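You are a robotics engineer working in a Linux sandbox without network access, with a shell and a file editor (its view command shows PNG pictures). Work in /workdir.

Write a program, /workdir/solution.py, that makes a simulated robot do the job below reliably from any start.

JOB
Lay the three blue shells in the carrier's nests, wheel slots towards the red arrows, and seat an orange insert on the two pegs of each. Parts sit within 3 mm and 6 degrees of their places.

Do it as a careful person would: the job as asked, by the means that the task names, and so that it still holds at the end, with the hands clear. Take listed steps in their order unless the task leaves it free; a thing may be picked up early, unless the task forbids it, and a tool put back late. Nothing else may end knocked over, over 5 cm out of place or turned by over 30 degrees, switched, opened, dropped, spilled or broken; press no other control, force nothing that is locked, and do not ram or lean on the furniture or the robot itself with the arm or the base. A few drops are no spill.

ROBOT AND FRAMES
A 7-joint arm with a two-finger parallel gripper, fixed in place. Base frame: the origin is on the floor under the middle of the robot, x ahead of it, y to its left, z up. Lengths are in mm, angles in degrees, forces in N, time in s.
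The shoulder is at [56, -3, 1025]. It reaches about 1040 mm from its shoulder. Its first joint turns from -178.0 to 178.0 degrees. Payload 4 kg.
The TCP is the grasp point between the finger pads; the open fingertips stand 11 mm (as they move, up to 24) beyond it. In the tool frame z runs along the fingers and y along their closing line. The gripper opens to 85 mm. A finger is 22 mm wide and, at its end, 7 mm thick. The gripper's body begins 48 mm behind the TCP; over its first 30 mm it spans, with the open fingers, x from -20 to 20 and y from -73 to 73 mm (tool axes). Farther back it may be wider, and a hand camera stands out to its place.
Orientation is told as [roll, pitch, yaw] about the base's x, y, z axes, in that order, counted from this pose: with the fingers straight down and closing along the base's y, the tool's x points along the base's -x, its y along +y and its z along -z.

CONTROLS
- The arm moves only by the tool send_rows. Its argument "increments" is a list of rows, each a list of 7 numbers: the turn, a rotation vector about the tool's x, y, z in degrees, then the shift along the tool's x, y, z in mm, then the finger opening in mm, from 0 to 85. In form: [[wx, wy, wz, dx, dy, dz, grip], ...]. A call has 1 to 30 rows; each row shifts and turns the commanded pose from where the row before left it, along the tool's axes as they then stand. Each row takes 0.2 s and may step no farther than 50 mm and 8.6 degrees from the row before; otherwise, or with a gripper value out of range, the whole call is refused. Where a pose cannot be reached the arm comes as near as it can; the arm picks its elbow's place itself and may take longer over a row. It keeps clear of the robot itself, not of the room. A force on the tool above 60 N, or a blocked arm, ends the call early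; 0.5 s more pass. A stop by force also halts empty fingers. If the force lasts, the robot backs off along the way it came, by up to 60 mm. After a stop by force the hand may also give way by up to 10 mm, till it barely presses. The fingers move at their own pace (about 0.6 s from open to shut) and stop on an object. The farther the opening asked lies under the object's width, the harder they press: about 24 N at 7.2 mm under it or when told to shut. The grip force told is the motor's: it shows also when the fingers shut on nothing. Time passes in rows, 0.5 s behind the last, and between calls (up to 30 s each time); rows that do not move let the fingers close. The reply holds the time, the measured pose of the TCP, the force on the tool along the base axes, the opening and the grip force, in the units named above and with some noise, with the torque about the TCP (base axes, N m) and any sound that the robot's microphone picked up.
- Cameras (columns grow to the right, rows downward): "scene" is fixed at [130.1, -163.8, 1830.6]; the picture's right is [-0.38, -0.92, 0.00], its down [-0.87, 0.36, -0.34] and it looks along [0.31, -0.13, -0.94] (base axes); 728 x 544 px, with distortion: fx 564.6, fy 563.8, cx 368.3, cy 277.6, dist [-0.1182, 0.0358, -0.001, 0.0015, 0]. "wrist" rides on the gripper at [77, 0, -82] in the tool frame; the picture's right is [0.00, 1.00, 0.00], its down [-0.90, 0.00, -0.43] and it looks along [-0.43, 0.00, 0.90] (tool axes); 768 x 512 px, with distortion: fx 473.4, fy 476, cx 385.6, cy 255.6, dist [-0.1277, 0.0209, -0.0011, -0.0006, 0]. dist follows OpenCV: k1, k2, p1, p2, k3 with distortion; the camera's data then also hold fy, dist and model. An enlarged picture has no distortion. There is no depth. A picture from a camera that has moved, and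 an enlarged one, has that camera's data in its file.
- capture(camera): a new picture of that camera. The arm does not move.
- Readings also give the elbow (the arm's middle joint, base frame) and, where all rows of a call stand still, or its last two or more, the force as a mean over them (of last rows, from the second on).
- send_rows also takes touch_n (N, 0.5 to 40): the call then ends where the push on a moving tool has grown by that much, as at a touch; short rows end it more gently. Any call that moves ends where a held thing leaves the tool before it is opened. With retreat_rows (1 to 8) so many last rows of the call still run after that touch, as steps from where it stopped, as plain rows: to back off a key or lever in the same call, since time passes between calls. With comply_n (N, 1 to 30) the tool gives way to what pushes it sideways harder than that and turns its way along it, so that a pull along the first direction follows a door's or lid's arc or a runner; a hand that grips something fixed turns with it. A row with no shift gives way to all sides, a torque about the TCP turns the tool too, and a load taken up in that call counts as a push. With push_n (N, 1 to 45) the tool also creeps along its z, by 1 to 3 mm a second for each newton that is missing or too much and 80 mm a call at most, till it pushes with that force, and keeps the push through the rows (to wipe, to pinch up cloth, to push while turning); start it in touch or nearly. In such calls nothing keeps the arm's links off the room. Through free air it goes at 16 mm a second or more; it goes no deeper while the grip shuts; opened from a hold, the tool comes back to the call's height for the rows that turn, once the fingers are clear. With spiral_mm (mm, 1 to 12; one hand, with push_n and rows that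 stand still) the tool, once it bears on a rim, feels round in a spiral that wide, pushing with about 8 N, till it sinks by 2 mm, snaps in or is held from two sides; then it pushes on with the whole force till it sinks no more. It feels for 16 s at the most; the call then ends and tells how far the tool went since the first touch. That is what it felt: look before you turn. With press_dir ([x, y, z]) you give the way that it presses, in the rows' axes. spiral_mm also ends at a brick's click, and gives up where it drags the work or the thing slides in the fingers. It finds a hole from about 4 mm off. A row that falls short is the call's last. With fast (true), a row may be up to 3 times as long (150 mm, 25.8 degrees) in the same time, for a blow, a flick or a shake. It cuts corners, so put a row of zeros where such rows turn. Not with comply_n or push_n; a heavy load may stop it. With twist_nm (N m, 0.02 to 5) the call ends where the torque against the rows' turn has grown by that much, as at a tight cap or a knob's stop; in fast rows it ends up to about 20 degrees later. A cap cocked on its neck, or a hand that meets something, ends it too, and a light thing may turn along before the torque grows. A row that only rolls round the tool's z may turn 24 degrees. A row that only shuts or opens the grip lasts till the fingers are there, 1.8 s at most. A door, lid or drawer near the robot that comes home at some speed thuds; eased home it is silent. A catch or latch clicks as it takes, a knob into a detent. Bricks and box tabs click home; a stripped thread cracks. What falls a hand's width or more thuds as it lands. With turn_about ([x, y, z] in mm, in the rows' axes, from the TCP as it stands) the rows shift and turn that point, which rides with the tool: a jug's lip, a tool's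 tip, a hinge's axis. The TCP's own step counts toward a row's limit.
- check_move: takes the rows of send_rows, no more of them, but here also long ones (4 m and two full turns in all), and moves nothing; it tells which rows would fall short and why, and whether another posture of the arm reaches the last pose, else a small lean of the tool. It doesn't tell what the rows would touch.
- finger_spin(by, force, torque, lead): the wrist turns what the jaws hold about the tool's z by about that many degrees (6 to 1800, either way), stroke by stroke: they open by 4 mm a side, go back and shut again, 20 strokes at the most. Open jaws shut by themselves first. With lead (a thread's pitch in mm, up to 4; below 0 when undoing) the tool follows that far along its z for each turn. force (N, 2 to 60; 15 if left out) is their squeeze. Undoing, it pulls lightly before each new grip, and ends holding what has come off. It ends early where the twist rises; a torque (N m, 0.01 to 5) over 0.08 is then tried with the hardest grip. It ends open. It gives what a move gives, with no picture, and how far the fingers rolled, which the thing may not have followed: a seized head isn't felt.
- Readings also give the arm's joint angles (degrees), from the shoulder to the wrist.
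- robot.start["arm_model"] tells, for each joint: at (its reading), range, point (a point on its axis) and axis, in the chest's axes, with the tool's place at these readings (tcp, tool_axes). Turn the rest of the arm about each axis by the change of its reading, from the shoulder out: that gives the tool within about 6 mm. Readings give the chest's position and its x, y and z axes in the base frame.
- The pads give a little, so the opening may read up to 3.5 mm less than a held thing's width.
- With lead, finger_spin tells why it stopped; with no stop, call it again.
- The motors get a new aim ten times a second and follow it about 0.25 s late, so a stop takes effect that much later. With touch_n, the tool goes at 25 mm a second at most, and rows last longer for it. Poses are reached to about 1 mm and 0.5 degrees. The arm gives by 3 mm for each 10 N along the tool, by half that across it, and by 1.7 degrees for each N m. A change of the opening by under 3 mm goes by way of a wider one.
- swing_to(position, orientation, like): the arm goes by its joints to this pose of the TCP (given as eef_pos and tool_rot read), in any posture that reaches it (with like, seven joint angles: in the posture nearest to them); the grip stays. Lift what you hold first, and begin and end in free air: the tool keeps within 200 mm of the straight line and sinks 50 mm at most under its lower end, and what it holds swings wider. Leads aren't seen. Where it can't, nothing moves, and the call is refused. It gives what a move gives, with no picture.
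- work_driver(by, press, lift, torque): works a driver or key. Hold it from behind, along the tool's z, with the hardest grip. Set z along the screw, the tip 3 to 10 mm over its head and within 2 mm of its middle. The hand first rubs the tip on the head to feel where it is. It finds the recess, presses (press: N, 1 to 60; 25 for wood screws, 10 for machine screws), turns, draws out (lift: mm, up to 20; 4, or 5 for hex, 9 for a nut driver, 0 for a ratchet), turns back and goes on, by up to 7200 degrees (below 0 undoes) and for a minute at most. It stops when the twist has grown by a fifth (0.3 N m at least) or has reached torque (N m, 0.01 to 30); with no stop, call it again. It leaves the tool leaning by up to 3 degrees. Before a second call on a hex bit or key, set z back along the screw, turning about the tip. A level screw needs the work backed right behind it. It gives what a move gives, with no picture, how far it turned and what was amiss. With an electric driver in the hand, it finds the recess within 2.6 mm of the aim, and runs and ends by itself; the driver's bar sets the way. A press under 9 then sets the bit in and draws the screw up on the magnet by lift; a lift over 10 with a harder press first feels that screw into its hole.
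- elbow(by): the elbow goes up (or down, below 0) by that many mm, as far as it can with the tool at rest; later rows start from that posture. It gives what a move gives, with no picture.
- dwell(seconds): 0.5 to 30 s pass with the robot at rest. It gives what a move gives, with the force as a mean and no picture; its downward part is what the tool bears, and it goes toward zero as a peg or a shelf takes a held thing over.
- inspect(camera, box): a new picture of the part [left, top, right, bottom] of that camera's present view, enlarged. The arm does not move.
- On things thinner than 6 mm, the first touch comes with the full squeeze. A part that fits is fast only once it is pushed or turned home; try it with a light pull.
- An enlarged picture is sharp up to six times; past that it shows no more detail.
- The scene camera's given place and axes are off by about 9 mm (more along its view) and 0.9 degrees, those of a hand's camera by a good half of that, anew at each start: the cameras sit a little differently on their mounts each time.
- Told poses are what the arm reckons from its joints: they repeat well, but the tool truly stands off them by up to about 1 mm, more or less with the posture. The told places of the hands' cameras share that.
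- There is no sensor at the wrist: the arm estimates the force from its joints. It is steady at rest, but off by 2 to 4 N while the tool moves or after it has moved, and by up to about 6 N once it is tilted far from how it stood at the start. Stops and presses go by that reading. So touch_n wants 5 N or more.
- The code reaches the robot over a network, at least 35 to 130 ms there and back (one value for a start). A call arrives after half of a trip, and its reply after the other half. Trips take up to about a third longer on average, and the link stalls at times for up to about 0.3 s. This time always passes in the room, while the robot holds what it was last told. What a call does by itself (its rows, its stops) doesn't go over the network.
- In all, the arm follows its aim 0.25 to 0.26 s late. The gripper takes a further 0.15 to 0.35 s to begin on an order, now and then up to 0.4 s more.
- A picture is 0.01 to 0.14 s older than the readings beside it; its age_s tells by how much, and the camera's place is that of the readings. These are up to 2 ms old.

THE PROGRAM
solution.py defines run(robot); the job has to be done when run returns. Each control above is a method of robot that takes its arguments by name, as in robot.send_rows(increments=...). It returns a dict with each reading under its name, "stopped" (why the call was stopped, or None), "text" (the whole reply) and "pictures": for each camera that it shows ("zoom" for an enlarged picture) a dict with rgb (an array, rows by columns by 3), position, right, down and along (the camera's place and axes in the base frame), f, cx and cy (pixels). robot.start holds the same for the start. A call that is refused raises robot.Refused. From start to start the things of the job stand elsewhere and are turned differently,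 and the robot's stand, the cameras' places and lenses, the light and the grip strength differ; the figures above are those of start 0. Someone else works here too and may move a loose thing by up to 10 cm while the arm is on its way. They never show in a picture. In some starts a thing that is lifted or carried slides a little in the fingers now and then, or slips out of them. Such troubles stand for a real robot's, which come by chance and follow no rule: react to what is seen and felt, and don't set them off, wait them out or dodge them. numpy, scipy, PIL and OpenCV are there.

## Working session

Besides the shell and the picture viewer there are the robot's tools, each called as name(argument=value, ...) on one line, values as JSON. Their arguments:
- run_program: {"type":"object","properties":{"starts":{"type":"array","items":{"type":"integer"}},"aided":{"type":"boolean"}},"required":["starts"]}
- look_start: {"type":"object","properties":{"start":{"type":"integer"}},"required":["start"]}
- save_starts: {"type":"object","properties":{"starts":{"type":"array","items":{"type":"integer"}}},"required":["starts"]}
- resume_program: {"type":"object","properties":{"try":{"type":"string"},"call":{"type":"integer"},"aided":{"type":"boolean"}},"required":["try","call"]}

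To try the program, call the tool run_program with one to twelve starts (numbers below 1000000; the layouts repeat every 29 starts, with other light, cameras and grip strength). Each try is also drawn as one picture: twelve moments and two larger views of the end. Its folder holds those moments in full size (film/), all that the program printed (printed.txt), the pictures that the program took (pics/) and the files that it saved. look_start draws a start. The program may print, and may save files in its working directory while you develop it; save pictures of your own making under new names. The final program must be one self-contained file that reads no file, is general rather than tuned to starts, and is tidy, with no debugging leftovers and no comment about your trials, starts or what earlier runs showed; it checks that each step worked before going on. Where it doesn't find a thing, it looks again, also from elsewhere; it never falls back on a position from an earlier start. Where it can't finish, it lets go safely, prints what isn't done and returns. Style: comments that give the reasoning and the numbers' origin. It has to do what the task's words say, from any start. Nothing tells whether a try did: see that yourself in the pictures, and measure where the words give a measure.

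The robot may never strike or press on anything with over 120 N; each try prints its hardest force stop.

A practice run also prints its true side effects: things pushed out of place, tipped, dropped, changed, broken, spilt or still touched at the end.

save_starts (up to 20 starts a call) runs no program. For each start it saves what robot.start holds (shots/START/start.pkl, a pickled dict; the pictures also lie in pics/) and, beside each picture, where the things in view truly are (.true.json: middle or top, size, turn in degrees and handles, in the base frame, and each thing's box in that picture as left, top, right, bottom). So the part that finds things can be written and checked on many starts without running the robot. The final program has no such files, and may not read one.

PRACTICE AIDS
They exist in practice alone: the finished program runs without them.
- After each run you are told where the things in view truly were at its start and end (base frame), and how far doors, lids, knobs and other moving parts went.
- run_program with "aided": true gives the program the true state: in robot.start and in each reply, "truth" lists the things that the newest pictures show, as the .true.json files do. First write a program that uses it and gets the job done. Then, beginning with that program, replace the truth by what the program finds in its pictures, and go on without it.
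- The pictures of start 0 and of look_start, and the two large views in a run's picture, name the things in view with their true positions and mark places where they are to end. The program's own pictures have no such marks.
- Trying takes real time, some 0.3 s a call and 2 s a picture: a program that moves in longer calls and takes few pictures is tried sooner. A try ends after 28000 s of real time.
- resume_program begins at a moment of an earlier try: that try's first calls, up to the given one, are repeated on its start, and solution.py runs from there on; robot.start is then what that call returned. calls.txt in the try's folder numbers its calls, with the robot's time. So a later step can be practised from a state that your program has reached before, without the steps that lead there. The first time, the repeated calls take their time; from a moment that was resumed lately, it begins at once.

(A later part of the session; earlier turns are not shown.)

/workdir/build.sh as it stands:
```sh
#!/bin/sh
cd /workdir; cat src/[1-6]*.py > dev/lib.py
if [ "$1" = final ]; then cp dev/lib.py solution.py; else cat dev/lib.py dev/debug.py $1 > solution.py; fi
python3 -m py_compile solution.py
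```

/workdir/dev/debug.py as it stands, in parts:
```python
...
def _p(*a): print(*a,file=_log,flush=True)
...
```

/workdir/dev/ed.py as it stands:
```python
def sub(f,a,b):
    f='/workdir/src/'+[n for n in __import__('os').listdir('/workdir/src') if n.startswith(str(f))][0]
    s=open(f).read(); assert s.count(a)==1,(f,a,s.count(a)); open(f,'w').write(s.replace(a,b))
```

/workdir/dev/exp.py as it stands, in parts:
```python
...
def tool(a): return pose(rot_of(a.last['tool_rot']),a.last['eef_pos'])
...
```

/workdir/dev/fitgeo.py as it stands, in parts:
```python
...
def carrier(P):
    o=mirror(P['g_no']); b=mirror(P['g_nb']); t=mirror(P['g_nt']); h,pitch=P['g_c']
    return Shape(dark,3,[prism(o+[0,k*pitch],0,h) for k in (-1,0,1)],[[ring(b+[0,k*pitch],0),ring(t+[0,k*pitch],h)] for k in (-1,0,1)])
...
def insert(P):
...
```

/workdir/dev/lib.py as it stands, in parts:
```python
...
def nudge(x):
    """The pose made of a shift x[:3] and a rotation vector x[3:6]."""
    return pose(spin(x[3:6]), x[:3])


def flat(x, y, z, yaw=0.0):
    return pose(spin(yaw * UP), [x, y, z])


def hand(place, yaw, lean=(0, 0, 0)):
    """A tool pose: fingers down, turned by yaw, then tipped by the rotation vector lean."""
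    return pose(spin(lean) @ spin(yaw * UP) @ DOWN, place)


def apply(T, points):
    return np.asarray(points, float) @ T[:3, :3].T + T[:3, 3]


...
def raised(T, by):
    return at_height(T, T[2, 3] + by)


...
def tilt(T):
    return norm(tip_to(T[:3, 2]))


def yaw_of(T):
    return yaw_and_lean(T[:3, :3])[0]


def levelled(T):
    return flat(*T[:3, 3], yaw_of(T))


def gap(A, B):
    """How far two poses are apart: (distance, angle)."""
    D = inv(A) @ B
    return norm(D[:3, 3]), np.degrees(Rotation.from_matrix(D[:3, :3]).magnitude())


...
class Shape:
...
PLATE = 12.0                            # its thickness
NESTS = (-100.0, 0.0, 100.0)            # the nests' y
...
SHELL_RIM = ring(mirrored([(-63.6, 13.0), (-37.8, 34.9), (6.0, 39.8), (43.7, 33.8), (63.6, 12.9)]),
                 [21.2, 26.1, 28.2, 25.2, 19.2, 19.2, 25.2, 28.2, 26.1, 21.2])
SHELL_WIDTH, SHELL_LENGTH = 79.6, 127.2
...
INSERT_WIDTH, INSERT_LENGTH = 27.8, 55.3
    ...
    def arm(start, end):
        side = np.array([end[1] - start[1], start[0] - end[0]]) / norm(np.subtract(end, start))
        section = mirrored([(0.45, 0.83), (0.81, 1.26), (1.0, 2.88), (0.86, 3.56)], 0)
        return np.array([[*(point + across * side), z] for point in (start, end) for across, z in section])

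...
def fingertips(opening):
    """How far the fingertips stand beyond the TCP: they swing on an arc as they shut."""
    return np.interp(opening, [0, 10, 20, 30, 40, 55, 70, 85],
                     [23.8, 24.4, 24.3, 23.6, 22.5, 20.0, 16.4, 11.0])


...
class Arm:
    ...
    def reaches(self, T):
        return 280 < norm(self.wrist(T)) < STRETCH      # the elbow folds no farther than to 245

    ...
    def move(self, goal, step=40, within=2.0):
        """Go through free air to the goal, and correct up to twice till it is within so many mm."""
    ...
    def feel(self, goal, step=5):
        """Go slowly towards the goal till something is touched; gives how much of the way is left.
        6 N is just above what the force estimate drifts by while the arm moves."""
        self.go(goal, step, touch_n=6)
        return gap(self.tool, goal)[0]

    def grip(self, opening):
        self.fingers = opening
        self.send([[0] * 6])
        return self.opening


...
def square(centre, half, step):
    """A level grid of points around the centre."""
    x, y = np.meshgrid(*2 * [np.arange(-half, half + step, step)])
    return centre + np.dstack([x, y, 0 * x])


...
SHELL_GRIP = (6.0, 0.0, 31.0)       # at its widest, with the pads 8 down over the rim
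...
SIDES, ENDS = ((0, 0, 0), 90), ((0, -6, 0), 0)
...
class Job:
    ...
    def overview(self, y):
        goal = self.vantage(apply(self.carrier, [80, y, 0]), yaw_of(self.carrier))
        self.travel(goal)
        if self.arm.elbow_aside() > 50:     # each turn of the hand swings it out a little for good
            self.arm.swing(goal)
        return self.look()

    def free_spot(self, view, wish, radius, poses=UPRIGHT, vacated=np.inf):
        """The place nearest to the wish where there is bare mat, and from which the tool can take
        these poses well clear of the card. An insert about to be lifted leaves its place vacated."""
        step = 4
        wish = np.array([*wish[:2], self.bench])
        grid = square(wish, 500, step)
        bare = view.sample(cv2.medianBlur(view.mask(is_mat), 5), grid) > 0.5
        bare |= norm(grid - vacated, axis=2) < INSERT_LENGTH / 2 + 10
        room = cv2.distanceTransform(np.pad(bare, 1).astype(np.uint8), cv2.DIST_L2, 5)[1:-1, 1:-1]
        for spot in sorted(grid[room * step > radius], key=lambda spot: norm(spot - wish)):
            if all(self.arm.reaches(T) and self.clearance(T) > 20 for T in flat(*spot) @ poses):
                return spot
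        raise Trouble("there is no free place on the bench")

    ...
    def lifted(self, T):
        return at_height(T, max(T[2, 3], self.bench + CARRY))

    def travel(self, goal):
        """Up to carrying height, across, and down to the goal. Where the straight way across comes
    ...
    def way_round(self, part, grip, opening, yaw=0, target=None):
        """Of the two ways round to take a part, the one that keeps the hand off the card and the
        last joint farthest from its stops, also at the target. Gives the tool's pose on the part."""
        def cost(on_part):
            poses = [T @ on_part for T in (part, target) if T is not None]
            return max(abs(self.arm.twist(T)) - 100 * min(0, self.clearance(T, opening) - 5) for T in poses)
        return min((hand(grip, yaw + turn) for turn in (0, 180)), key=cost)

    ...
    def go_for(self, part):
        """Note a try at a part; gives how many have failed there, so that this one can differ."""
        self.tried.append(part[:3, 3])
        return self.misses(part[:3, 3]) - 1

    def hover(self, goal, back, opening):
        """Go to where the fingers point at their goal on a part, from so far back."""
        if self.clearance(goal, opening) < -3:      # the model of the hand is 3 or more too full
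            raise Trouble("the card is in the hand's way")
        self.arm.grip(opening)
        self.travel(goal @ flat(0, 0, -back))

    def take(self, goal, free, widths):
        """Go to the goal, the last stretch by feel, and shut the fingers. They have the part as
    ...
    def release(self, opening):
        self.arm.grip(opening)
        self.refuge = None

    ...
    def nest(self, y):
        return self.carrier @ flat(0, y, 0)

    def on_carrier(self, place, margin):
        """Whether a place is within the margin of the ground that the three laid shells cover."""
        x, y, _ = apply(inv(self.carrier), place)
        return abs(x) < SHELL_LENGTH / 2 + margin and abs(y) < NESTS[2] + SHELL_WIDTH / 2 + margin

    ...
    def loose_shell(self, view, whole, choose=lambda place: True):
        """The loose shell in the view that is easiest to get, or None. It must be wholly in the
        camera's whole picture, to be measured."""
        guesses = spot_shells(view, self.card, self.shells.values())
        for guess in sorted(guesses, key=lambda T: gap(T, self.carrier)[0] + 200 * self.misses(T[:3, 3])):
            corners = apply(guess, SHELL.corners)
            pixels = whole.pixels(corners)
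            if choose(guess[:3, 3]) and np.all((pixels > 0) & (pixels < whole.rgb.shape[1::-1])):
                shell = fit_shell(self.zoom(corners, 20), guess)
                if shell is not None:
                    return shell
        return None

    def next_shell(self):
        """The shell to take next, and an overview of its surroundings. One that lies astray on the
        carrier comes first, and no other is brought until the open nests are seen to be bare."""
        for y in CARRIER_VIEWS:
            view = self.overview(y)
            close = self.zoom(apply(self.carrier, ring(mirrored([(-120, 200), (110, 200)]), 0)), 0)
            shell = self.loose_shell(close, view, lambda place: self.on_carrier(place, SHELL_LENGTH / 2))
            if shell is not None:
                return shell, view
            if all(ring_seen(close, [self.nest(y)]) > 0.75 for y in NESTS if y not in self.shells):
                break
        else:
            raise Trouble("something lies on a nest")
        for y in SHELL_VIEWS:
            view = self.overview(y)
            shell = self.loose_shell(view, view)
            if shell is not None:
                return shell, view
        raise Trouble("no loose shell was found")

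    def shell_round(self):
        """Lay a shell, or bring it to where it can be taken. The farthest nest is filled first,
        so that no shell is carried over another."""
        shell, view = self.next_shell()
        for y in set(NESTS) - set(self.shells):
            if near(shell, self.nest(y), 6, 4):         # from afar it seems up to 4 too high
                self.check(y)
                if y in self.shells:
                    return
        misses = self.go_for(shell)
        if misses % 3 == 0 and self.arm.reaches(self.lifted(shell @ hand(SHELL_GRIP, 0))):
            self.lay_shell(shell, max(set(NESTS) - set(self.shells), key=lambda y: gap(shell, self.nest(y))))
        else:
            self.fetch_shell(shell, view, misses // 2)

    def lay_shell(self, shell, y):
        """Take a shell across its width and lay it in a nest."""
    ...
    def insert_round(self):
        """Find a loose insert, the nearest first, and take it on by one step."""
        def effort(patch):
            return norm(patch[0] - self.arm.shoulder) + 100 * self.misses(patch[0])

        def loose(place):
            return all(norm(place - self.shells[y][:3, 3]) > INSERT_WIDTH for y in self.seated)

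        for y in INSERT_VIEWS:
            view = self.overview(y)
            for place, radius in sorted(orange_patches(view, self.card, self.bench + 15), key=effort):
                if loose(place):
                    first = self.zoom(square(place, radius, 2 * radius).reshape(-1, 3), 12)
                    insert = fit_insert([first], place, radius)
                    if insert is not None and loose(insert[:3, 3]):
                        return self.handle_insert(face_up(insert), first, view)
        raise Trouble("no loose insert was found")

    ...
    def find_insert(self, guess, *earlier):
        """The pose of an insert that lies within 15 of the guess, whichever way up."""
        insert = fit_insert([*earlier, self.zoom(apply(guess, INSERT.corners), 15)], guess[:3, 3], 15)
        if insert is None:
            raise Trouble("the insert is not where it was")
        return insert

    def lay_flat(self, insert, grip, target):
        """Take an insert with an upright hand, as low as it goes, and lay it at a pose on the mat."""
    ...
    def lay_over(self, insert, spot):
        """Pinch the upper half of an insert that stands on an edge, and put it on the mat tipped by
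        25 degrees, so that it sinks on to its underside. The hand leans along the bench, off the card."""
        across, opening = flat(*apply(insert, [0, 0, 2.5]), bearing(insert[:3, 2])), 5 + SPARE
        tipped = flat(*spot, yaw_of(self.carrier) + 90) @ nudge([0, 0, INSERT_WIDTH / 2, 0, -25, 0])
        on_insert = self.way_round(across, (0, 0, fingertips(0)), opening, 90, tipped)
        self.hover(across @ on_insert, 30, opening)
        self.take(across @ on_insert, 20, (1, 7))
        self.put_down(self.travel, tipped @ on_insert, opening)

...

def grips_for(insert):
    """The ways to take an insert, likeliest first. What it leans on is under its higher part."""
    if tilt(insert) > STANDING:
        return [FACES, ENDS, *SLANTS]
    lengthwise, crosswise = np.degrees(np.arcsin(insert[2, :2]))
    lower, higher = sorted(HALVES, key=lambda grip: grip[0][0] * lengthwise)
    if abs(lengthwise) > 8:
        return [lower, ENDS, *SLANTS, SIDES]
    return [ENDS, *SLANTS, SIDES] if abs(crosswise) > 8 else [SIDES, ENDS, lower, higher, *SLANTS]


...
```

View /workdir/runs/025_start63/film.png

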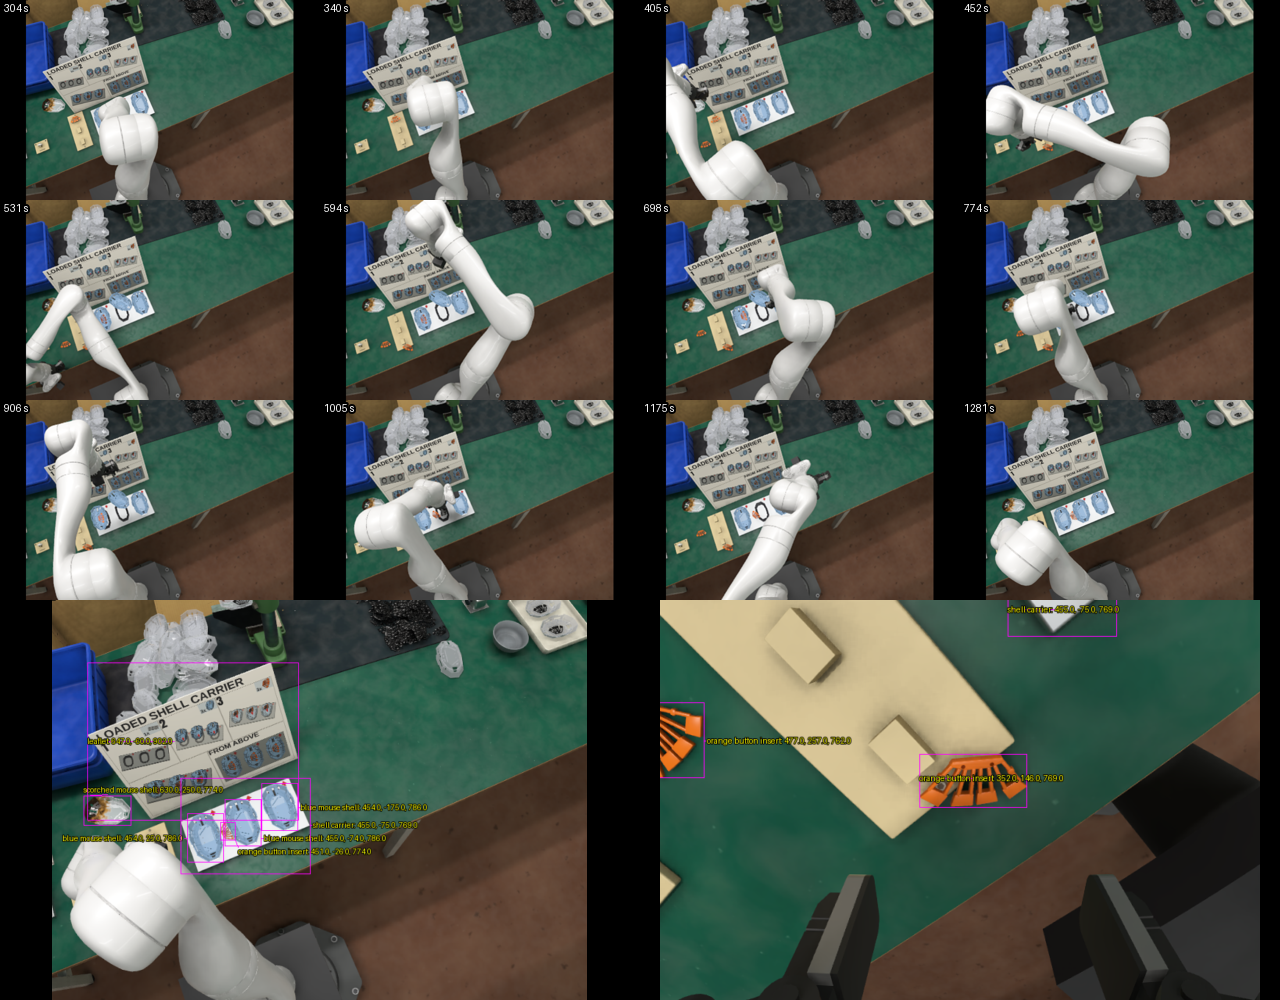

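```bash
cd /workdir/dev; grep -n '>> lay_shell\|>> fetch\|!!\|>> handle\|fit_shell\|spot_shells' ../runs/025_start63/log.txt | sed 's/(94.1 26.1 -12.0 y0.0 t0.0,0.0)//' | cut -c1-170 | sed -n '12,100p'; python3 h.py 025_start63 1 14 21
```

```text
104:    fit_shell v23 (0.2 107.9 -12.0 y169.7 t0.0,0.0) -> (4.0 106.5 5.3 y-4.7 t7.8,0.2)
105:>> lay_shell  (4.0 106.5 5.3 y-4.7 t7.8,0.2) -100.00
119:!! lay_shell something lies under the shell
133:    spot_shells v27   -> [(-5.2 -105.5 -12.0 y-0.3 t0.0,0.0) (1.9 110.5 -12.0 y169.7 t0.0,0.0) (52.2 -27.8 -12.0 y49.7 t0.0,0.0)]
134:    fit_shell v28 (52.2 -27.8 -12.0 y49.7 t0.0,0.0) -> None
135:    fit_shell v29 (-5.2 -105.5 -12.0 y-0.3 t0.0,0.0) -> (1.2 -100.3 3.1 y-1.2 t0.1,-0.0)
142:    spot_shells v33   -> [(0.1 109.2 -12.0 y169.7 t0.0,0.0) (56.4 -23.1 -12.0 y39.7 t0.0,0.0)]
143:    fit_shell v34 (56.4 -23.1 -12.0 y39.7 t0.0,0.0) -> (61.6 -15.5 7.2 y31.6 t9.9,7.6)
144:>> lay_shell  (61.6 -15.5 7.2 y31.6 t9.9,7.6) 100.00
145:!! lay_shell the card is in the hand's way
150:    spot_shells v36   -> [(1.3 110.3 -12.0 y169.7 t0.0,0.0) (54.6 -22.0 -12.0 y39.7 t0.0,0.0)]
151:    fit_shell v37 (1.3 110.3 -12.0 y169.7 t0.0,0.0) -> (4.7 108.3 5.3 y-6.2 t9.0,-0.2)
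152:>> lay_shell  (4.7 108.3 5.3 y-6.2 t9.0,-0.2) 0.00
166:!! lay_shell something lies under the shell
185:    spot_shells v43   -> [(2.5 116.9 -12.0 y169.7 t0.0,0.0) (55.8 -9.4 -12.0 y39.7 t0.0,0.0)]
186:    fit_shell v44 (2.5 116.9 -12.0 y169.7 t0.0,0.0) -> (6.6 117.1 8.0 y-4.7 t14.1,-1.4)
187:>> lay_shell  (6.6 117.1 8.0 y-4.7 t14.1,-1.4) 0.00
201:!! lay_shell something lies under the shell
220:    spot_shells v50   -> [(2.0 119.1 -12.0 y169.7 t0.0,0.0) (52.3 -10.2 -12.0 y39.7 t0.0,0.0)]
221:    fit_shell v51 (2.0 119.1 -12.0 y169.7 t0.0,0.0) -> (8.8 118.0 8.1 y-5.8 t14.5,-1.9)
222:>> lay_shell  (8.8 118.0 8.1 y-5.8 t14.5,-1.9) 0.00
236:!! lay_shell something lies under the shell
255:    spot_shells v57   -> [(5.4 119.8 -12.0 y169.7 t0.0,0.0) (49.7 -12.5 -12.0 y39.7 t0.0,0.0)]
256:    fit_shell v58 (5.4 119.8 -12.0 y169.7 t0.0,0.0) -> (11.0 118.6 8.3 y-6.0 t14.8,-2.4)
257:>> lay_shell  (11.0 118.6 8.3 y-6.0 t14.8,-2.4) 0.00
271:!! lay_shell something lies under the shell
289:    spot_shells v64   -> [(-1.5 122.7 -12.0 y169.7 t0.0,0.0) (54.9 8.4 -12.0 y39.7 t0.0,0.0)]
290:    fit_shell v65 (54.9 8.4 -12.0 y39.7 t0.0,0.0) -> (62.5 11.8 7.6 y38.1 t0.3,8.3)
291:>> lay_shell  (62.5 11.8 7.6 y38.1 t0.3,8.3) 100.00
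292:!! lay_shell the card is in the hand's way
297:    spot_shells v67   -> [(-0.1 123.9 -12.0 y169.7 t0.0,0.0) (53.3 9.6 -12.0 y49.7 t0.0,0.0)]
298:    fit_shell v68 (-0.1 123.9 -12.0 y169.7 t0.0,0.0) -> (4.4 122.5 8.3 y-5.5 t14.5,-0.1)
299:>> lay_shell  (4.4 122.5 8.3 y-5.5 t14.5,-0.1) 0.00
320:    spot_shells v73   -> [(-0.9 -1.8 -12.0 y169.7 t0.0,0.0) (59.1 9.9 -12.0 y39.7 t0.0,0.0)]
321:    fit_shell v74 (-0.9 -1.8 -12.0 y169.7 t0.0,0.0) -> (3.3 3.4 13.3 y4.9 t9.2,-11.1)
322:>> lay_shell  (3.3 3.4 13.3 y4.9 t9.2,-11.1) 100.00
344:    spot_shells v80   -> [(60.3 -2.1 -12.0 y49.7 t0.0,0.0)]
345:    fit_shell v81 (60.3 -2.1 -12.0 y49.7 t0.0,0.0) -> (61.9 3.0 6.5 y45.3 t0.4,16.8)
346:>> fetch_shell  (61.9 3.0 6.5 y45.3 t0.4,16.8) v79 0
366:    spot_shells v84   -> []
368:    spot_shells v85   -> [(44.9 -220.4 -12.0 y49.7 t0.0,0.0)]
369:    fit_shell v86 (44.9 -220.4 -12.0 y49.7 t0.0,0.0) -> (44.6 -218.4 -9.4 y52.2 t0.1,0.1)
370:>> lay_shell  (44.6 -218.4 -9.4 y52.2 t0.1,0.1) 0.00
384:!! lay_shell something lies under the shell
407:    spot_shells v94   -> []
409:    spot_shells v95   -> [(42.4 -216.6 -12.0 y49.7 t0.0,0.0)]
410:    fit_shell v96 (42.4 -216.6 -12.0 y49.7 t0.0,0.0) -> (42.6 -216.0 -9.1 y50.1 t0.2,0.1)
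411:>> lay_shell  (42.6 -216.0 -9.1 y50.1 t0.2,0.1) 0.00
425:!! lay_shell something lies under the shell
448:    spot_shells v104   -> []
450:    spot_shells v105   -> [(45.5 -219.0 -12.0 y49.7 t0.0,0.0)]
451:    fit_shell v106 (45.5 -219.0 -12.0 y49.7 t0.0,0.0) -> (44.5 -217.9 -9.0 y49.4 t0.0,0.0)
452:>> lay_shell  (44.5 -217.9 -9.0 y49.4 t0.0,0.0) 0.00
466:!! lay_shell something lies under the shell
489:    spot_shells v114   -> []
491:    spot_shells v115   -> [(44.4 -219.9 -12.0 y49.7 t0.0,0.0)]
492:    fit_shell v116 (44.4 -219.9 -12.0 y49.7 t0.0,0.0) -> (44.8 -218.2 -9.0 y48.7 t0.0,0.0)
493:>> lay_shell  (44.8 -218.2 -9.0 y48.7 t0.0,0.0) 0.00
507:!! lay_shell something lies under the shell
530:    spot_shells v124   -> []
532:    spot_shells v125   -> [(47.1 -218.8 -12.0 y49.7 t0.0,0.0)]
533:    fit_shell v126 (47.1 -218.8 -12.0 y49.7 t0.0,0.0) -> (44.9 -218.3 -9.3 y48.9 t0.1,0.1)
534:>> lay_shell  (44.9 -218.3 -9.3 y48.9 t0.1,0.1) 0.00
557:>> handle_insert  (-100.5 219.9 -3.5 y-131.3 t-0.1,-18.7) v132 v131
572:!! take the fingers did not get down to the part
```

View /tmp/a.png

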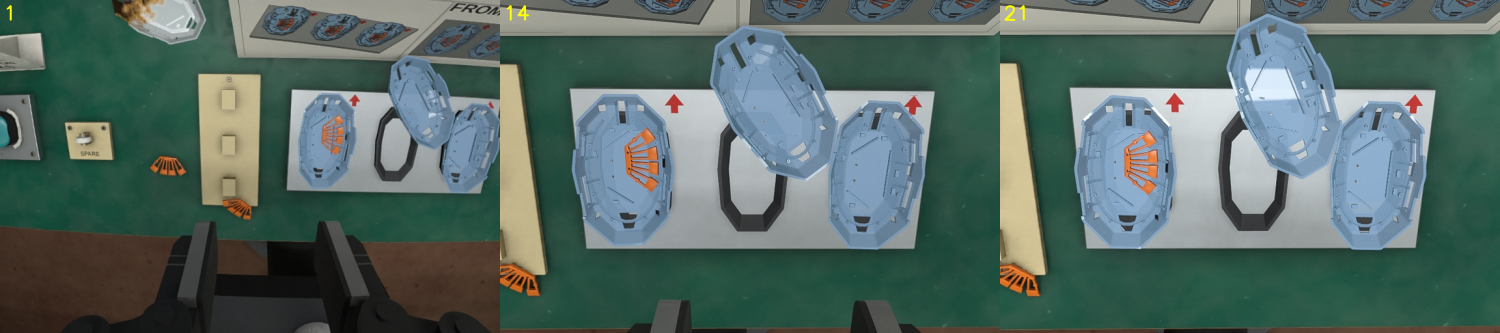

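```bash
cd /workdir/dev; python3 - <<'E'
from ed import sub
sub(6,'''        """The loose shell in the view that is easiest to get, or None. It must be wholly in the
        camera's whole picture, to be measured."""
''','''        """The loose shell in the view that is easiest to get and the rough poses of the others, or
        None. It must be wholly in the camera's whole picture, to be measured."""
''')
sub(6,'''                if shell is not None:
                    return shell
        return None
''','''                if shell is not None:
                    return shell, [other for other in guesses if other is not guess]
        return None
''')
sub(6,'''        """The shell to take next, and an overview of its surroundings. One that lies astray on the
        carrier comes first, and no other is brought until the open nests are seen to be bare."""
''','''        """The shell to take next, the others near it, and an overview. One that lies astray on the
        carrier comes first, and no other is brought until the open nests are seen to be bare."""
''')
sub(6,'''            shell = self.loose_shell(close, view, lambda place: self.on_carrier(place, SHELL_LENGTH / 2))
            if shell is not None:
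                return shell, view
''','''            found = self.loose_shell(close, view, lambda place: self.on_carrier(place, SHELL_LENGTH / 2))
            if found is not None:
                return *found, view
''')
sub(6,'''            shell = self.loose_shell(view, view)
            if shell is not None:
                return shell, view
''','''            found = self.loose_shell(view, view)
            if found is not None:
                return *found, view
''')
sub(6,'''        """Lay a shell, or bring it to where it can be taken. The farthest nest is filled first,
        so that no shell is carried over another."""
        shell, view = self.next_shell()
''','''        """Lay a shell in a nest that no other covers, or bring it to where it can be taken. The
        nests are filled towards the side where the shells are kept, so that none passes over another."""
        shell, others, view = self.next_shell()
''')
sub(6,'''        if misses % 3 == 0 and self.arm.reaches(self.lifted(shell @ hand(SHELL_GRIP, 0))):
            self.lay_shell(shell, max(set(NESTS) - set(self.shells), key=lambda y: gap(shell, self.nest(y))))
''','''        free = [y for y in NESTS if y not in self.shells
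                and not any(shells_overlap(self.nest(y), other) for other in others)]
        if free and misses % 3 == 0 and self.arm.reaches(self.lifted(shell @ hand(SHELL_GRIP, 0))):
            self.lay_shell(shell, max(free))
''')
sub(6,'''def grips_for(insert):''','''def shells_overlap(one, other):
    rims = [apply(shell, SHELL_RIM)[:, :2].astype(np.float32) for shell in (one, other)]
    return cv2.intersectConvexConvex(*rims)[0] > 0


def grips_for(insert):''')
E
cat > x_stand.py <<'E'

_hi=Job.handle_insert; _K=[0]
def _hi2(s,insert,first,view):
    if insert[2,3]<s.bench+15 or tilt(insert)>8 or _K[0]>=2: return _hi(s,insert,first,view)
    _K[0]+=1; arm=s.arm; _p('RIG stand')
    s.go_for(insert)
    arm.grip(38); s.travel(raised(levelled(insert)@s.way_round(levelled(insert),(0,0,22),38),45)); insert=s.find_insert(insert,first)
    spot=s.free_spot(s.overview(-380),apply(s.carrier,[-50,-290,0]),85)
    base=flat(*spot,yaw_of(s.carrier)); turn=180*(_K[0]%2)
    s.lay_flat(insert,SIDES,base@flat(0,0,0,turn))
    s.hover(base@hand((0,0,22),90),45,66); insert=s.find_insert(base@flat(0,0,0,turn)); s.go_for(insert)
    mid=flat(*insert[:2,3],s.bench,yaw_of(insert)+turn); sg=1 if turn else -1
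    taking=mid@flat(0,sg*5.94,5.5)@nudge([0,0,0,35,0,0])@hand((0,0,fingertips(55)),90)
    standing=mid@flat(0,0,14.2)@nudge([0,0,0,-90,0,0])@inv(mid)@taking
    arm.move(raised(taking,25),15); s.take(taking,10,(45,58))
    for w in (raised(taking,40),raised(standing,20)): arm.move(w,10)
    arm.move(raised(standing,3),5,within=0.5); arm.feel(raised(standing,-0.5),1); s.release(70); arm.move(arm.tool@flat(0,0,-50),10)
    _p('RIG done')
Job.handle_insert=_hi2
E
cd ..; ./build.sh dev/x_stand.py; cd dev; python3 -c "
from h import *
print(shells_overlap(flat(0,0,0),flat(0,100,0)),shells_overlap(flat(0,0,0),flat(0,70,0)),shells_overlap(flat(0,0,0),flat(55,-25,0,45)),shells_overlap(flat(0,0,0),flat(0,0,0)),shells_overlap(flat(500,0,0),flat(500,3,0,180)))"
```

```text
False True True True True
```

run_program(starts=[79,80])

```text
start 79: the program ran to its end; ended at 642 s after 405 calls; force stops 0; side effects: none; picture: runs/026_start79/film.png
truly, at the start (base frame, mm): blue mouse shell middle [504.0, -355.0, 774.0], turned -8.0 degrees; orange button insert middle [488.0, 110.0, 780.0], turned -88.0 degrees; blue mouse shell middle [629.0, -499.0, 774.0], turned -93.0 degrees; orange button insert middle [558.0, 95.0, 778.0], turned -92.0 degrees; blue mouse shell middle [485.0, -555.0, 774.0], turned 84.0 degrees; orange button insert middle [612.0, 110.0, 780.0], turned -89.0 degrees; shell carrier middle [555.0, -125.0, 769.0], turned -90.0 degrees; leaflet middle [727.0, -100.0, 902.0], turned -90.0 degrees
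truly, at the end (base frame, mm): blue mouse shell middle [554.0, -25.0, 786.0], turned 0.0 degrees; orange button insert middle [555.0, -224.0, 776.0], turned 0.0 degrees; blue mouse shell middle [555.0, -124.0, 786.0], turned 0.0 degrees; orange button insert middle [554.0, -25.0, 776.0], turned -1.0 degrees; blue mouse shell middle [555.0, -224.0, 786.0], turned 0.0 degrees; orange button insert middle [554.0, -125.0, 776.0], turned 0.0 degrees; shell carrier middle [555.0, -125.0, 769.0], turned -90.0 degrees; leaflet middle [727.0, -100.0, 902.0], turned -90.0 degrees; scorched mouse shell middle [730.0, 200.0, 774.0], turned 62.0 degrees; new scroll wheel middle [556.0, 320.0, 781.0], turned -90.0 degrees; mouse shell middle [948.0, -108.0, 808.0], turned 105.0 degrees
Setback: the arm was stopped: stopped in row 2: the held thing left the tool; the commanded pose is now the measured one
Setback: the arm did not reach its goal
Setback: the arm did not reach its goal
Setback: the arm did not reach its goal
Setback: the arm did not reach its goal
Setback: the arm did not reach its goal
Setback: the arm did not reach its goal
Setback: the insert is not where it was
Done: three shells lie in the nests, each with an insert seated on its pegs.

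start 80: the program ran to its end; ended at 709 s after 483 calls; force stops 0; side effects: none; picture: runs/026_start80/film.png
truly, at the start (base frame, mm): blue mouse shell middle [469.0, -301.0, 774.0], turned -10.0 degrees; orange button insert middle [438.0, 160.0, 780.0], turned -88.0 degrees; blue mouse shell middle [519.0, -424.0, 774.0], turned -6.0 degrees; orange button insert middle [484.0, 151.0, 778.0], turned -88.0 degrees; blue mouse shell middle [535.0, -627.0, 774.0], turned -102.0 degrees; orange button insert middle [562.0, 160.0, 780.0], turned -89.0 degrees; leaflet middle [677.0, -50.0, 902.0], turned -90.0 degrees; shell carrier middle [505.0, -75.0, 769.0], turned -90.0 degrees
truly, at the end (base frame, mm): blue mouse shell middle [504.0, 25.0, 786.0], turned 0.0 degrees; orange button insert middle [505.0, -174.0, 776.0], turned 1.0 degrees; blue mouse shell middle [505.0, -74.0, 786.0], turned 0.0 degrees; orange button insert middle [504.0, 25.0, 776.0], turned 1.0 degrees; blue mouse shell middle [505.0, -174.0, 786.0], turned 0.0 degrees; orange button insert middle [505.0, -74.0, 776.0], turned 1.0 degrees; shell carrier middle [505.0, -75.0, 769.0], turned -90.0 degrees; leaflet middle [677.0, -50.0, 902.0], turned -90.0 degrees; scorched mouse shell middle [680.0, 250.0, 774.0], turned 62.0 degrees; new scroll wheel middle [506.0, 370.0, 781.0], turned -90.0 degrees; mouse shell middle [861.0, -6.0, 774.0], turned 91.0 degrees; mouse shell middle [868.0, -11.0, 793.0], turned 107.0 degrees; mouse shell middle [895.0, 119.0, 777.0], turned 25.0 degrees
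Setback: the fingers did not close on the part as they should
Setback: the arm did not reach its goal
Setback: the arm did not reach its goal
Setback: the arm did not reach its goal
Setback: the arm did not reach its goal
Setback: the arm was stopped: stopped in row 5: the held thing left the tool; the commanded pose is now the measured one
Setback: the arm was stopped: stopped in row 13: the held thing left the tool; the commanded pose is now the measured one
Setback: there is no free place on the bench
Setback: there is no free place on the bench
Setback: there is no free place on the bench
Setback: there is no free place on the bench
Setback: there is no free place on the bench
Setback: there is no free place on the bench
Setback: there is no free place on the bench
Setback: there is no free place on the bench
Setback: there is no free place on the bench
Setback: there is no free place on the bench
Setback: there is no free place on the bench
Setback: there is no free place on the bench
Setback: there is no free place on the bench
Setback: there is no free place on the bench
Setback: there is no free place on the bench
Setback: there is no free place on the bench
Setback: there is no free place on the bench
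Setback: there is no free place on the bench
Done: three shells lie in the nests, each with an insert seated on its pegs.
```

```bash
cd /workdir/dev; for s in 79 80; do echo == $s; grep -n -B1 '!!' ../runs/026_start$s/log.txt | cut -c1-200 | head -34; grep -n 'RIG\|>> lay_over\|>> turn_over\|>> handle' ../runs/026_start$s/log.txt | cut -c1-120; done
```

```text
== 79
55-      move (47.6 -318.0 76.0 y-133.1 t-17.4,-18.0) 15  -> None (47.7 -318.0 75.9 y-133.1 t-17.1,-18.0) op 0.0 F [-0.5, 1.7, -0.5] t 72.1 [-36, 48, 5, 77, -3, 31, 88]
56:!! move the arm was stopped: stopped in row 2: the held thing left the tool; the commanded pose is now the measured one
--
179->> take  (-50.1 -296.0 9.9 y90.0 t35.0,-0.0) 10 [45 58]
180:!! move the arm did not reach its goal
181->> recover 
182:!! move the arm did not reach its goal
183->> insert_round 
184:!! move the arm did not reach its goal
185->> recover 
186:!! move the arm did not reach its goal
--
281-    fit_insert [v66] [486.0, -514.9, 759.4] 15 -> (-69.9 -390.1 -12.5 y0.2 t-0.1,0.2)
282:!! move the arm did not reach its goal
283->> recover 
284:!! move the arm did not reach its goal
--
326-    fit_insert [v76 v77] [506.1, -350.4, 761.3] 15 -> None
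327:!! handle_insert the insert is not where it was
148:RIG stand
191:>> handle_insert  (4.0 220.3 5.6 y-91.8 t16.7,0.6) v49 v48
219:>> handle_insert  (3.7 328.0 -10.3 y-92.7 t-0.2,0.2) v53 v52
253:RIG stand
291:>> handle_insert  (-49.7 -290.4 -10.5 y179.9 t0.4,0.1) v70 v69
321:>> handle_insert  (-49.6 -225.5 -10.0 y-179.9 t1.1,0.2) v76 v75
335:>> handle_insert  (-2.1 -302.5 -10.8 y172.7 t0.3,-0.3) v81 v80
370:>> handle_insert  (-69.4 -388.4 -9.1 y-0.1 t0.3,0.1) v92 v91
400:>> handle_insert  (-60.3 -326.2 -9.1 y-1.0 t0.3,0.0) v98 v97
== 80
153-      grip 66  -> 66.40 (-34.2 -303.6 15.7 y90.6 t34.8,-0.1) op 66.4 F [-0.6, -0.6, -0.8] t 215.6 [-48, 72, 20, 40, -36, 101, -27]
154:!! take the fingers did not close on the part as they should
--
249-    fit_insert [v59] [435.8, -457.8, 759.6] 15 -> (-69.6 -382.3 -12.3 y1.1 t-0.1,0.1)
250:!! move the arm did not reach its goal
251->> recover 
252:!! move the arm did not reach its goal
253->> insert_round 
254:!! move the arm did not reach its goal
255->> recover 
256:!! move the arm did not reach its goal
--
346-      move (-68.1 -389.1 45.8 y91.4 t-0.2,-0.3) 20  -> None (-67.5 -389.1 45.9 y91.4 t-0.1,-0.4) op 56.0 F [0.3, -2.0, -0.1] t 508.2 [-39, 53, 26, 70, -23, 62, -22]
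347:!! move the arm was stopped: stopped in row 5: the held thing left the tool; the commanded pose is now the measured one
--
383-      move (-108.0 -329.5 45.8 y159.5 t-0.1,-0.3) 20  -> None (-108.0 -329.6 46.3 y159.6 t-0.1,-0.2) op 28.0 F [0.9, -0.9, -0.3] t 547.8 [-41, 44, 16, 88, -14, 50, 41]
384:!! move the arm was stopped: stopped in row 13: the held thing left the tool; the commanded pose is now the measured one
--
405->> handle_insert  (-106.5 -202.2 -8.5 y-9.9 t0.3,-0.2) v101 v100
406:!! free_spot there is no free place on the bench
--
412->> handle_insert  (-106.8 -203.0 -8.7 y-9.9 t0.1,-0.2) v103 v102
413:!! free_spot there is no free place on the bench
--
419->> handle_insert  (-106.9 -202.7 -8.7 y-9.9 t0.2,-0.3) v105 v104
420:!! free_spot there is no free place on the bench
--
426->> handle_insert  (-107.3 -203.1 -8.6 y-10.0 t0.2,-0.1) v107 v106
427:!! free_spot there is no free place on the bench
--
433->> handle_insert  (-107.1 -203.1 -8.6 y-9.9 t0.1,-0.2) v109 v108
434:!! free_spot there is no free place on the bench
--
440->> handle_insert  (-106.9 -202.6 -8.7 y-9.9 t0.4,-0.1) v111 v110
118:RIG stand
160:>> handle_insert  (-18.4 225.2 5.5 y-87.8 t-0.1,-37.3) v42 v41
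188:>> handle_insert  (-16.5 327.2 -11.7 y-88.3 t0.6,-0.2) v46 v45
221:RIG stand
263:>> handle_insert  (-33.3 -285.6 -10.5 y-179.4 t0.4,0.3) v63 v62
293:>> handle_insert  (-32.3 -221.1 -11.2 y178.8 t0.7,0.3) v69 v68
328:>> handle_insert  (-68.0 -381.1 -10.0 y0.9 t0.3,0.2) v80 v79
370:>> handle_insert  (-48.4 -328.4 -10.2 y-20.3 t0.4,-0.1) v92 v91
405:>> handle_insert  (-106.5 -202.2 -8.5 y-9.9 t0.3,-0.2) v101 v100
412:>> handle_insert  (-106.8 -203.0 -8.7 y-9.9 t0.1,-0.2) v103 v102
419:>> handle_insert  (-106.9 -202.7 -8.7 y-9.9 t0.2,-0.3) v105 v104
426:>> handle_insert  (-107.3 -203.1 -8.6 y-10.0 t0.2,-0.1) v107 v106
433:>> handle_insert  (-107.1 -203.1 -8.6 y-9.9 t0.1,-0.2) v109 v108
440:>> handle_insert  (-106.9 -202.6 -8.7 y-9.9 t0.4,-0.1) v111 v110
447:>> handle_insert  (-106.6 -202.7 -9.0 y-9.9 t0.2,-0.2) v113 v112
454:>> handle_insert  (-107.0 -202.9 -8.9 y-10.0 t0.2,-0.2) v115 v114
461:>> handle_insert  (-107.0 -202.8 -8.6 y-9.9 t0.2,-0.3) v117 v116
468:>> handle_insert  (-107.1 -203.3 -8.7 y-10.0 t0.2,-0.2) v119 v118
475:>> handle_insert  (-107.0 -203.0 -8.4 y-10.0 t0.2,-0.2) v121 v120
482:>> handle_insert  (-107.1 -203.1 -9.1 y-10.0 t0.2,-0.1) v123 v122
489:>> handle_insert  (-107.3 -202.5 -8.8 y-10.0 t0.2,-0.2) v125 v124
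496:>> handle_insert  (-106.5 -202.5 -9.0 y-9.9 t0.2,-0.3) v127 v126
503:>> handle_insert  (-107.1 -202.7 -8.9 y-10.0 t0.3,-0.1) v129 v128
510:>> handle_insert  (-107.4 -202.8 -8.7 y-10.0 t0.3,-0.1) v131 v130
517:>> handle_insert  (-106.8 -203.0 -8.7 y-9.9 t0.1,-0.2) v133 v132
524:>> handle_insert  (-106.8 -203.0 -8.9 y-9.9 t0.1,-0.2) v135 v134
538:>> handle_insert  (-110.3 -206.2 -9.6 y-10.0 t2.3,-0.3) v143 v142
```

```bash
cd /workdir/dev; sed -n '172,190p;278,290p' ../runs/026_start79/log.txt | cut -c1-220; sed -n '146,154p;244,260p' ../runs/026_start80/log.txt | cut -c1-220;  python3 h.py 026_start79 75 76 77
```

```text
      move (-49.3 -290.0 52.3 y179.9 t-0.2,0.2) 10  -> None (-49.4 -289.8 52.2 y179.9 t-0.2,0.2) op 37.6 F [0.2, 1.3, 0.3] t 229.3 [-33, 53, 22, 67, -19, 64, 55]
      grip 66  -> 66.80 (-49.5 -289.7 52.2 y179.9 t-0.2,0.2) op 66.8 F [0.8, 2.6, 0.1] t 230.4 [-33, 53, 22, 67, -19, 64, 55]
      move (-49.5 -289.7 76.0 y179.9 t-0.2,0.2) 15  -> None (-49.1 -290.2 76.0 y179.9 t-0.2,0.2) op 66.8 F [0.7, 1.6, -0.5] t 231.6 [-33, 52, 22, 65, -19, 66, 55]
      move (-50.0 -290.0 76.0 y90.0 t0.0,0.0) 40  -> None (-50.8 -290.1 76.1 y90.1 t0.1,-0.2) op 66.8 F [0.6, 2.1, 0.1] t 235.0 [-24, 55, 42, 66, -35, 71, -25]
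      move (-50.0 -290.0 55.0 y90.0 t0.0,0.0) 15  -> None (-49.4 -289.5 54.8 y90.1 t-0.1,0.2) op 66.8 F [-1.8, 1.2, 1.1] t 236.2 [-24, 56, 41, 67, -36, 69, -25]
    fit_insert [v47] [506.0, -414.9, 759.4] 15 -> (-50.1 -290.5 -11.9 y180.0 t-0.5,0.1)
      move (-50.1 -296.0 34.9 y90.0 t35.0,-0.0) 15  -> None (-51.3 -293.9 35.8 y89.9 t32.4,-0.3) op 66.8 F [-1.0, 2.3, 2.3] t 242.7 [-52, 85, 24, 2, -46, 118, -42]
>> take  (-50.1 -296.0 9.9 y90.0 t35.0,-0.0) 10 [45 58]
!! move the arm did not reach its goal
>> recover 
!! move the arm did not reach its goal
>> insert_round 
!! move the arm did not reach its goal
>> recover 
!! move the arm did not reach its goal
>> insert_round 
      move (-55.7 -295.6 76.0 y89.6 t32.6,-1.2) 15  -> None (-55.9 -295.4 75.8 y89.5 t32.5,-1.3) op 66.8 F [0.7, 1.6, 0.2] t 254.9 [-54, 81, -4, 6, -19, 118, -43]
      move (-58.0 182.3 338.3 y180.0 t2.8,-22.2) 40  -> None (-59.7 182.8 337.6 y-179.5 t2.9,-22.2) op 66.8 F [-1.2, 1.8, 0.5] t 259.9 [-23, 3, -32, 97, 2, 58, -8]
    fit_insert [v49] [558.5, 96.8, 774.4] 27.65 -> (4.0 220.3 5.6 y-91.8 t16.7,0.6)
      move (-70.6 -389.7 76.0 y-0.0 t0.0,0.0) 15  -> None (-70.8 -390.1 76.2 y-0.0 t0.0,0.0) op 66.8 F [-0.7, 0.5, -0.4] t 399.7 [-35, 64, 49, 46, -43, 83, -111]
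      move (-70.4 -389.9 76.0 y90.0 t0.0,0.0) 40  -> None (-70.4 -389.6 76.2 y90.0 t0.0,0.1) op 66.8 F [-0.5, 1.4, -0.6] t 403.1 [-39, 62, 35, 46, -31, 79, -26]
      move (-70.4 -389.9 55.0 y90.0 t0.0,0.0) 15  -> None (-70.2 -390.7 54.5 y89.9 t0.1,0.2) op 66.8 F [1.5, 1.9, 0.6] t 404.2 [-39, 63, 34, 47, -31, 77, -26]
    fit_insert [v66] [486.0, -514.9, 759.4] 15 -> (-69.9 -390.1 -12.5 y0.2 t-0.1,0.2)
!! move the arm did not reach its goal
>> recover 
!! move the arm did not reach its goal
>> insert_round 
      move (-73.4 -397.0 76.0 y90.1 t13.3,-1.0) 15  -> None (-73.7 -396.5 75.9 y90.1 t13.2,-1.0) op 66.8 F [-0.7, 1.4, -1.5] t 413.7 [-54, 79, 33, 2, -42, 110, -36]
      move (-58.0 182.3 338.3 y180.0 t2.8,-22.2) 40  -> None (-56.9 182.8 339.8 y180.0 t2.8,-22.2) op 66.8 F [-0.2, 2.0, 0.5] t 418.5 [14, 2, 7, 97, 0, 59, -7]
    fit_insert [v68] [735.7, 228.7, 774.4] 34.08 -> None
      move (-85.1 -34.9 338.3 y180.0 t-10.2,-25.7) 40  -> None (-85.4 -36.2 337.3 y180.0 t-10.1,-25.4) op 66.8 F [0.3, 2.0, 0.9] t 423.1 [0, -2, 21, 103, 1, 51, 21]
    fit_insert [v70] [506.3, -408.6, 774.4] 27.65 -> (-49.7 -290.4 -10.5 y179.9 t0.4,0.1)
      move (-34.0 -294.0 55.0 y90.0 t0.0,0.0) 15  -> None (-33.8 -293.3 55.3 y90.1 t-0.1,-0.0) op 66.8 F [-0.1, -0.9, 0.4] t 204.7 [-24, 48, 32, 82, -27, 58, -27]
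    fit_insert [v40] [471.8, -369.8, 759.6] 15 -> (-34.9 -294.4 -11.9 y-179.7 t-0.2,-0.0)
      move (-34.9 -299.9 34.9 y90.3 t35.0,0.2) 15  -> None (-34.8 -300.5 34.6 y90.2 t35.3,0.3) op 66.8 F [-0.6, -1.8, -0.3] t 209.1 [-48, 71, 20, 40, -36, 103, -28]
>> take  (-34.9 -299.9 9.9 y90.3 t35.0,0.2) 10 [45 58]
      move (-34.8 -305.7 18.1 y90.3 t35.0,0.2) 10 {'within': 1} -> None (-35.1 -305.3 18.2 y90.3 t34.8,0.2) op 66.8 F [-0.1, -0.5, -0.4] t 210.2 [-48, 72, 20, 40, -36, 101, -27]
      feel (-34.9 -299.9 9.9 y90.3 t35.0,0.2) 2.50  -> 0.43 (-34.5 -299.8 10.0 y90.3 t34.8,0.2) op 66.8 F [-0.5, -2.5, -1.0] t 211.8 [-47, 72, 20, 42, -36, 100, -26]
      grip 0  -> 25.60 (-34.3 -303.7 15.8 y90.6 t34.8,-0.1) op 25.6 F [-0.6, -5.8, 9.4] t 214.0 [-48, 72, 20, 40, -36, 101, -27]
      grip 66  -> 66.40 (-34.2 -303.6 15.7 y90.6 t34.8,-0.1) op 66.4 F [-0.6, -0.6, -0.8] t 215.6 [-48, 72, 20, 40, -36, 101, -27]
!! take the fingers did not close on the part as they should
      move (-70.3 -381.8 53.1 y0.4 t-0.3,-0.1) 10  -> None (-70.5 -381.9 53.2 y0.4 t-0.3,-0.2) op 37.6 F [-1.0, -0.7, -0.7] t 351.2 [-38, 51, 25, 72, -22, 61, -114]
      grip 66  -> 66.80 (-70.5 -381.9 53.3 y0.4 t-0.3,-0.2) op 66.8 F [-0.7, -0.5, -0.5] t 352.4 [-38, 51, 25, 72, -22, 61, -114]
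      move (-70.5 -381.9 76.0 y0.4 t-0.3,-0.2) 15  -> None (-70.4 -382.1 75.7 y0.4 t-0.3,-0.2) op 66.8 F [0.4, -1.1, -0.8] t 353.5 [-38, 50, 25, 71, -21, 64, -115]
      move (-70.2 -381.9 76.0 y90.0 t0.0,0.0) 40  -> None (-70.3 -382.0 75.8 y90.1 t-0.0,0.1) op 66.8 F [-0.9, -0.8, 0.1] t 356.9 [-48, 48, 5, 70, -4, 62, -37]
      move (-70.2 -381.9 55.0 y90.0 t0.0,0.0) 15  -> None (-70.1 -381.7 54.3 y90.0 t0.0,0.1) op 66.8 F [-1.5, -1.1, 0.0] t 358.1 [-49, 50, 3, 71, -3, 60, -38]
    fit_insert [v59] [435.8, -457.8, 759.6] 15 -> (-69.6 -382.3 -12.3 y1.1 t-0.1,0.1)
!! move the arm did not reach its goal
>> recover 
!! move the arm did not reach its goal
>> insert_round 
!! move the arm did not reach its goal
>> recover 
!! move the arm did not reach its goal
>> insert_round 
      move (-16.5 177.3 338.2 y-180.0 t3.7,-15.9) 40  -> None (-16.5 177.6 337.5 y-180.0 t3.8,-16.1) op 66.8 F [0.6, -1.3, -0.5] t 376.9 [-36, 12, -60, 90, 14, 68, -25]
      swing (-16.5 177.3 338.2 y-180.0 t3.7,-15.9)  -> None (-16.1 177.5 338.1 y-180.0 t4.0,-15.8) op 66.8 F [-0.8, -1.7, -0.3] t 380.3 [12, 6, -1, 91, 0, 67, -13]
    fit_insert [v61] [676.8, 280.6, 774.6] 31.70 -> None
```

View /tmp/a.png

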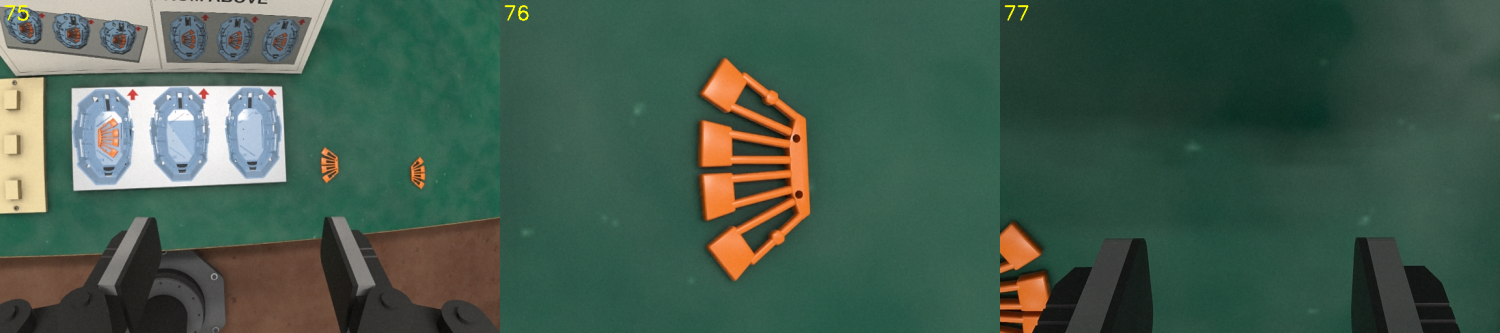

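```bash
cd /workdir/dev; python3 - <<'E'
from ed import sub
sub(6,'''        25 degrees, so that it sinks on to its underside. The hand leans along the bench, off the card."""
''','''        25 degrees, so that it sinks on to its underside. The hand leans along the bench, off the
        card and to the robot's side."""
''')
sub(6,'''        tipped = flat(*spot, yaw_of(self.carrier) + 90) @ nudge([0, 0, INSERT_WIDTH / 2, 0, -25, 0])
''','''        outward = np.copysign(90, (spot - self.arm.shoulder) @ self.carrier[:3, 1])
        tipped = flat(*spot, yaw_of(self.carrier) + outward) @ nudge([0, 0, INSERT_WIDTH / 2, 0, -25, 0])
''')
sub(6,'''        grid = square(wish, 500, step)''','''        grid = square(wish, 640, step)''')
sub(6,'''                if loose(place):
''','''                # From the edge of the view, too little of its surroundings would be seen.
                if loose(place) and abs(apply(inv(self.carrier), place)[1] - y) < 250:
''')
E
cat > x_stand.py <<'E'

_hi=Job.handle_insert; _K=[0]
def _hi2(s,insert,first,view):
    if insert[2,3]<s.bench+15 or tilt(insert)>8 or _K[0]>=2: return _hi(s,insert,first,view)
    _K[0]+=1; arm=s.arm; _p('RIG stand'); sg=-1 if _K[0]==1 else 1
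    s.go_for(insert)
    arm.grip(66); s.travel(raised(levelled(insert)@hand((0,0,22),90*sg),45)); insert=s.find_insert(insert,first)
    on=flat(0,-5.94,2)@nudge([0,0,0,20*sg,0,0])@hand((0,0,fingertips(55)-5),90*sg)
    arm.move(raised(insert@on,25),15); s.take(insert@on,10,(45,58))
    mid=s.carrier@flat(-60,-250,-PLATE,134 if sg>0 else 314)
    standing=mid@flat(0,0,14.2)@nudge([0,0,0,-90*sg,0,0])@on
    s.travel(s.lifted(mid@hand((0,0,0),90*sg))); arm.move(raised(standing,40),10)
    arm.move(raised(standing,3),5,within=0.5); arm.feel(raised(standing,-0.5),1); s.release(70); arm.move(raised(arm.tool,60),10)
    _p('RIG done')
Job.handle_insert=_hi2
E
cd ..; ./build.sh dev/x_stand.py
```

```text
(no output)
```

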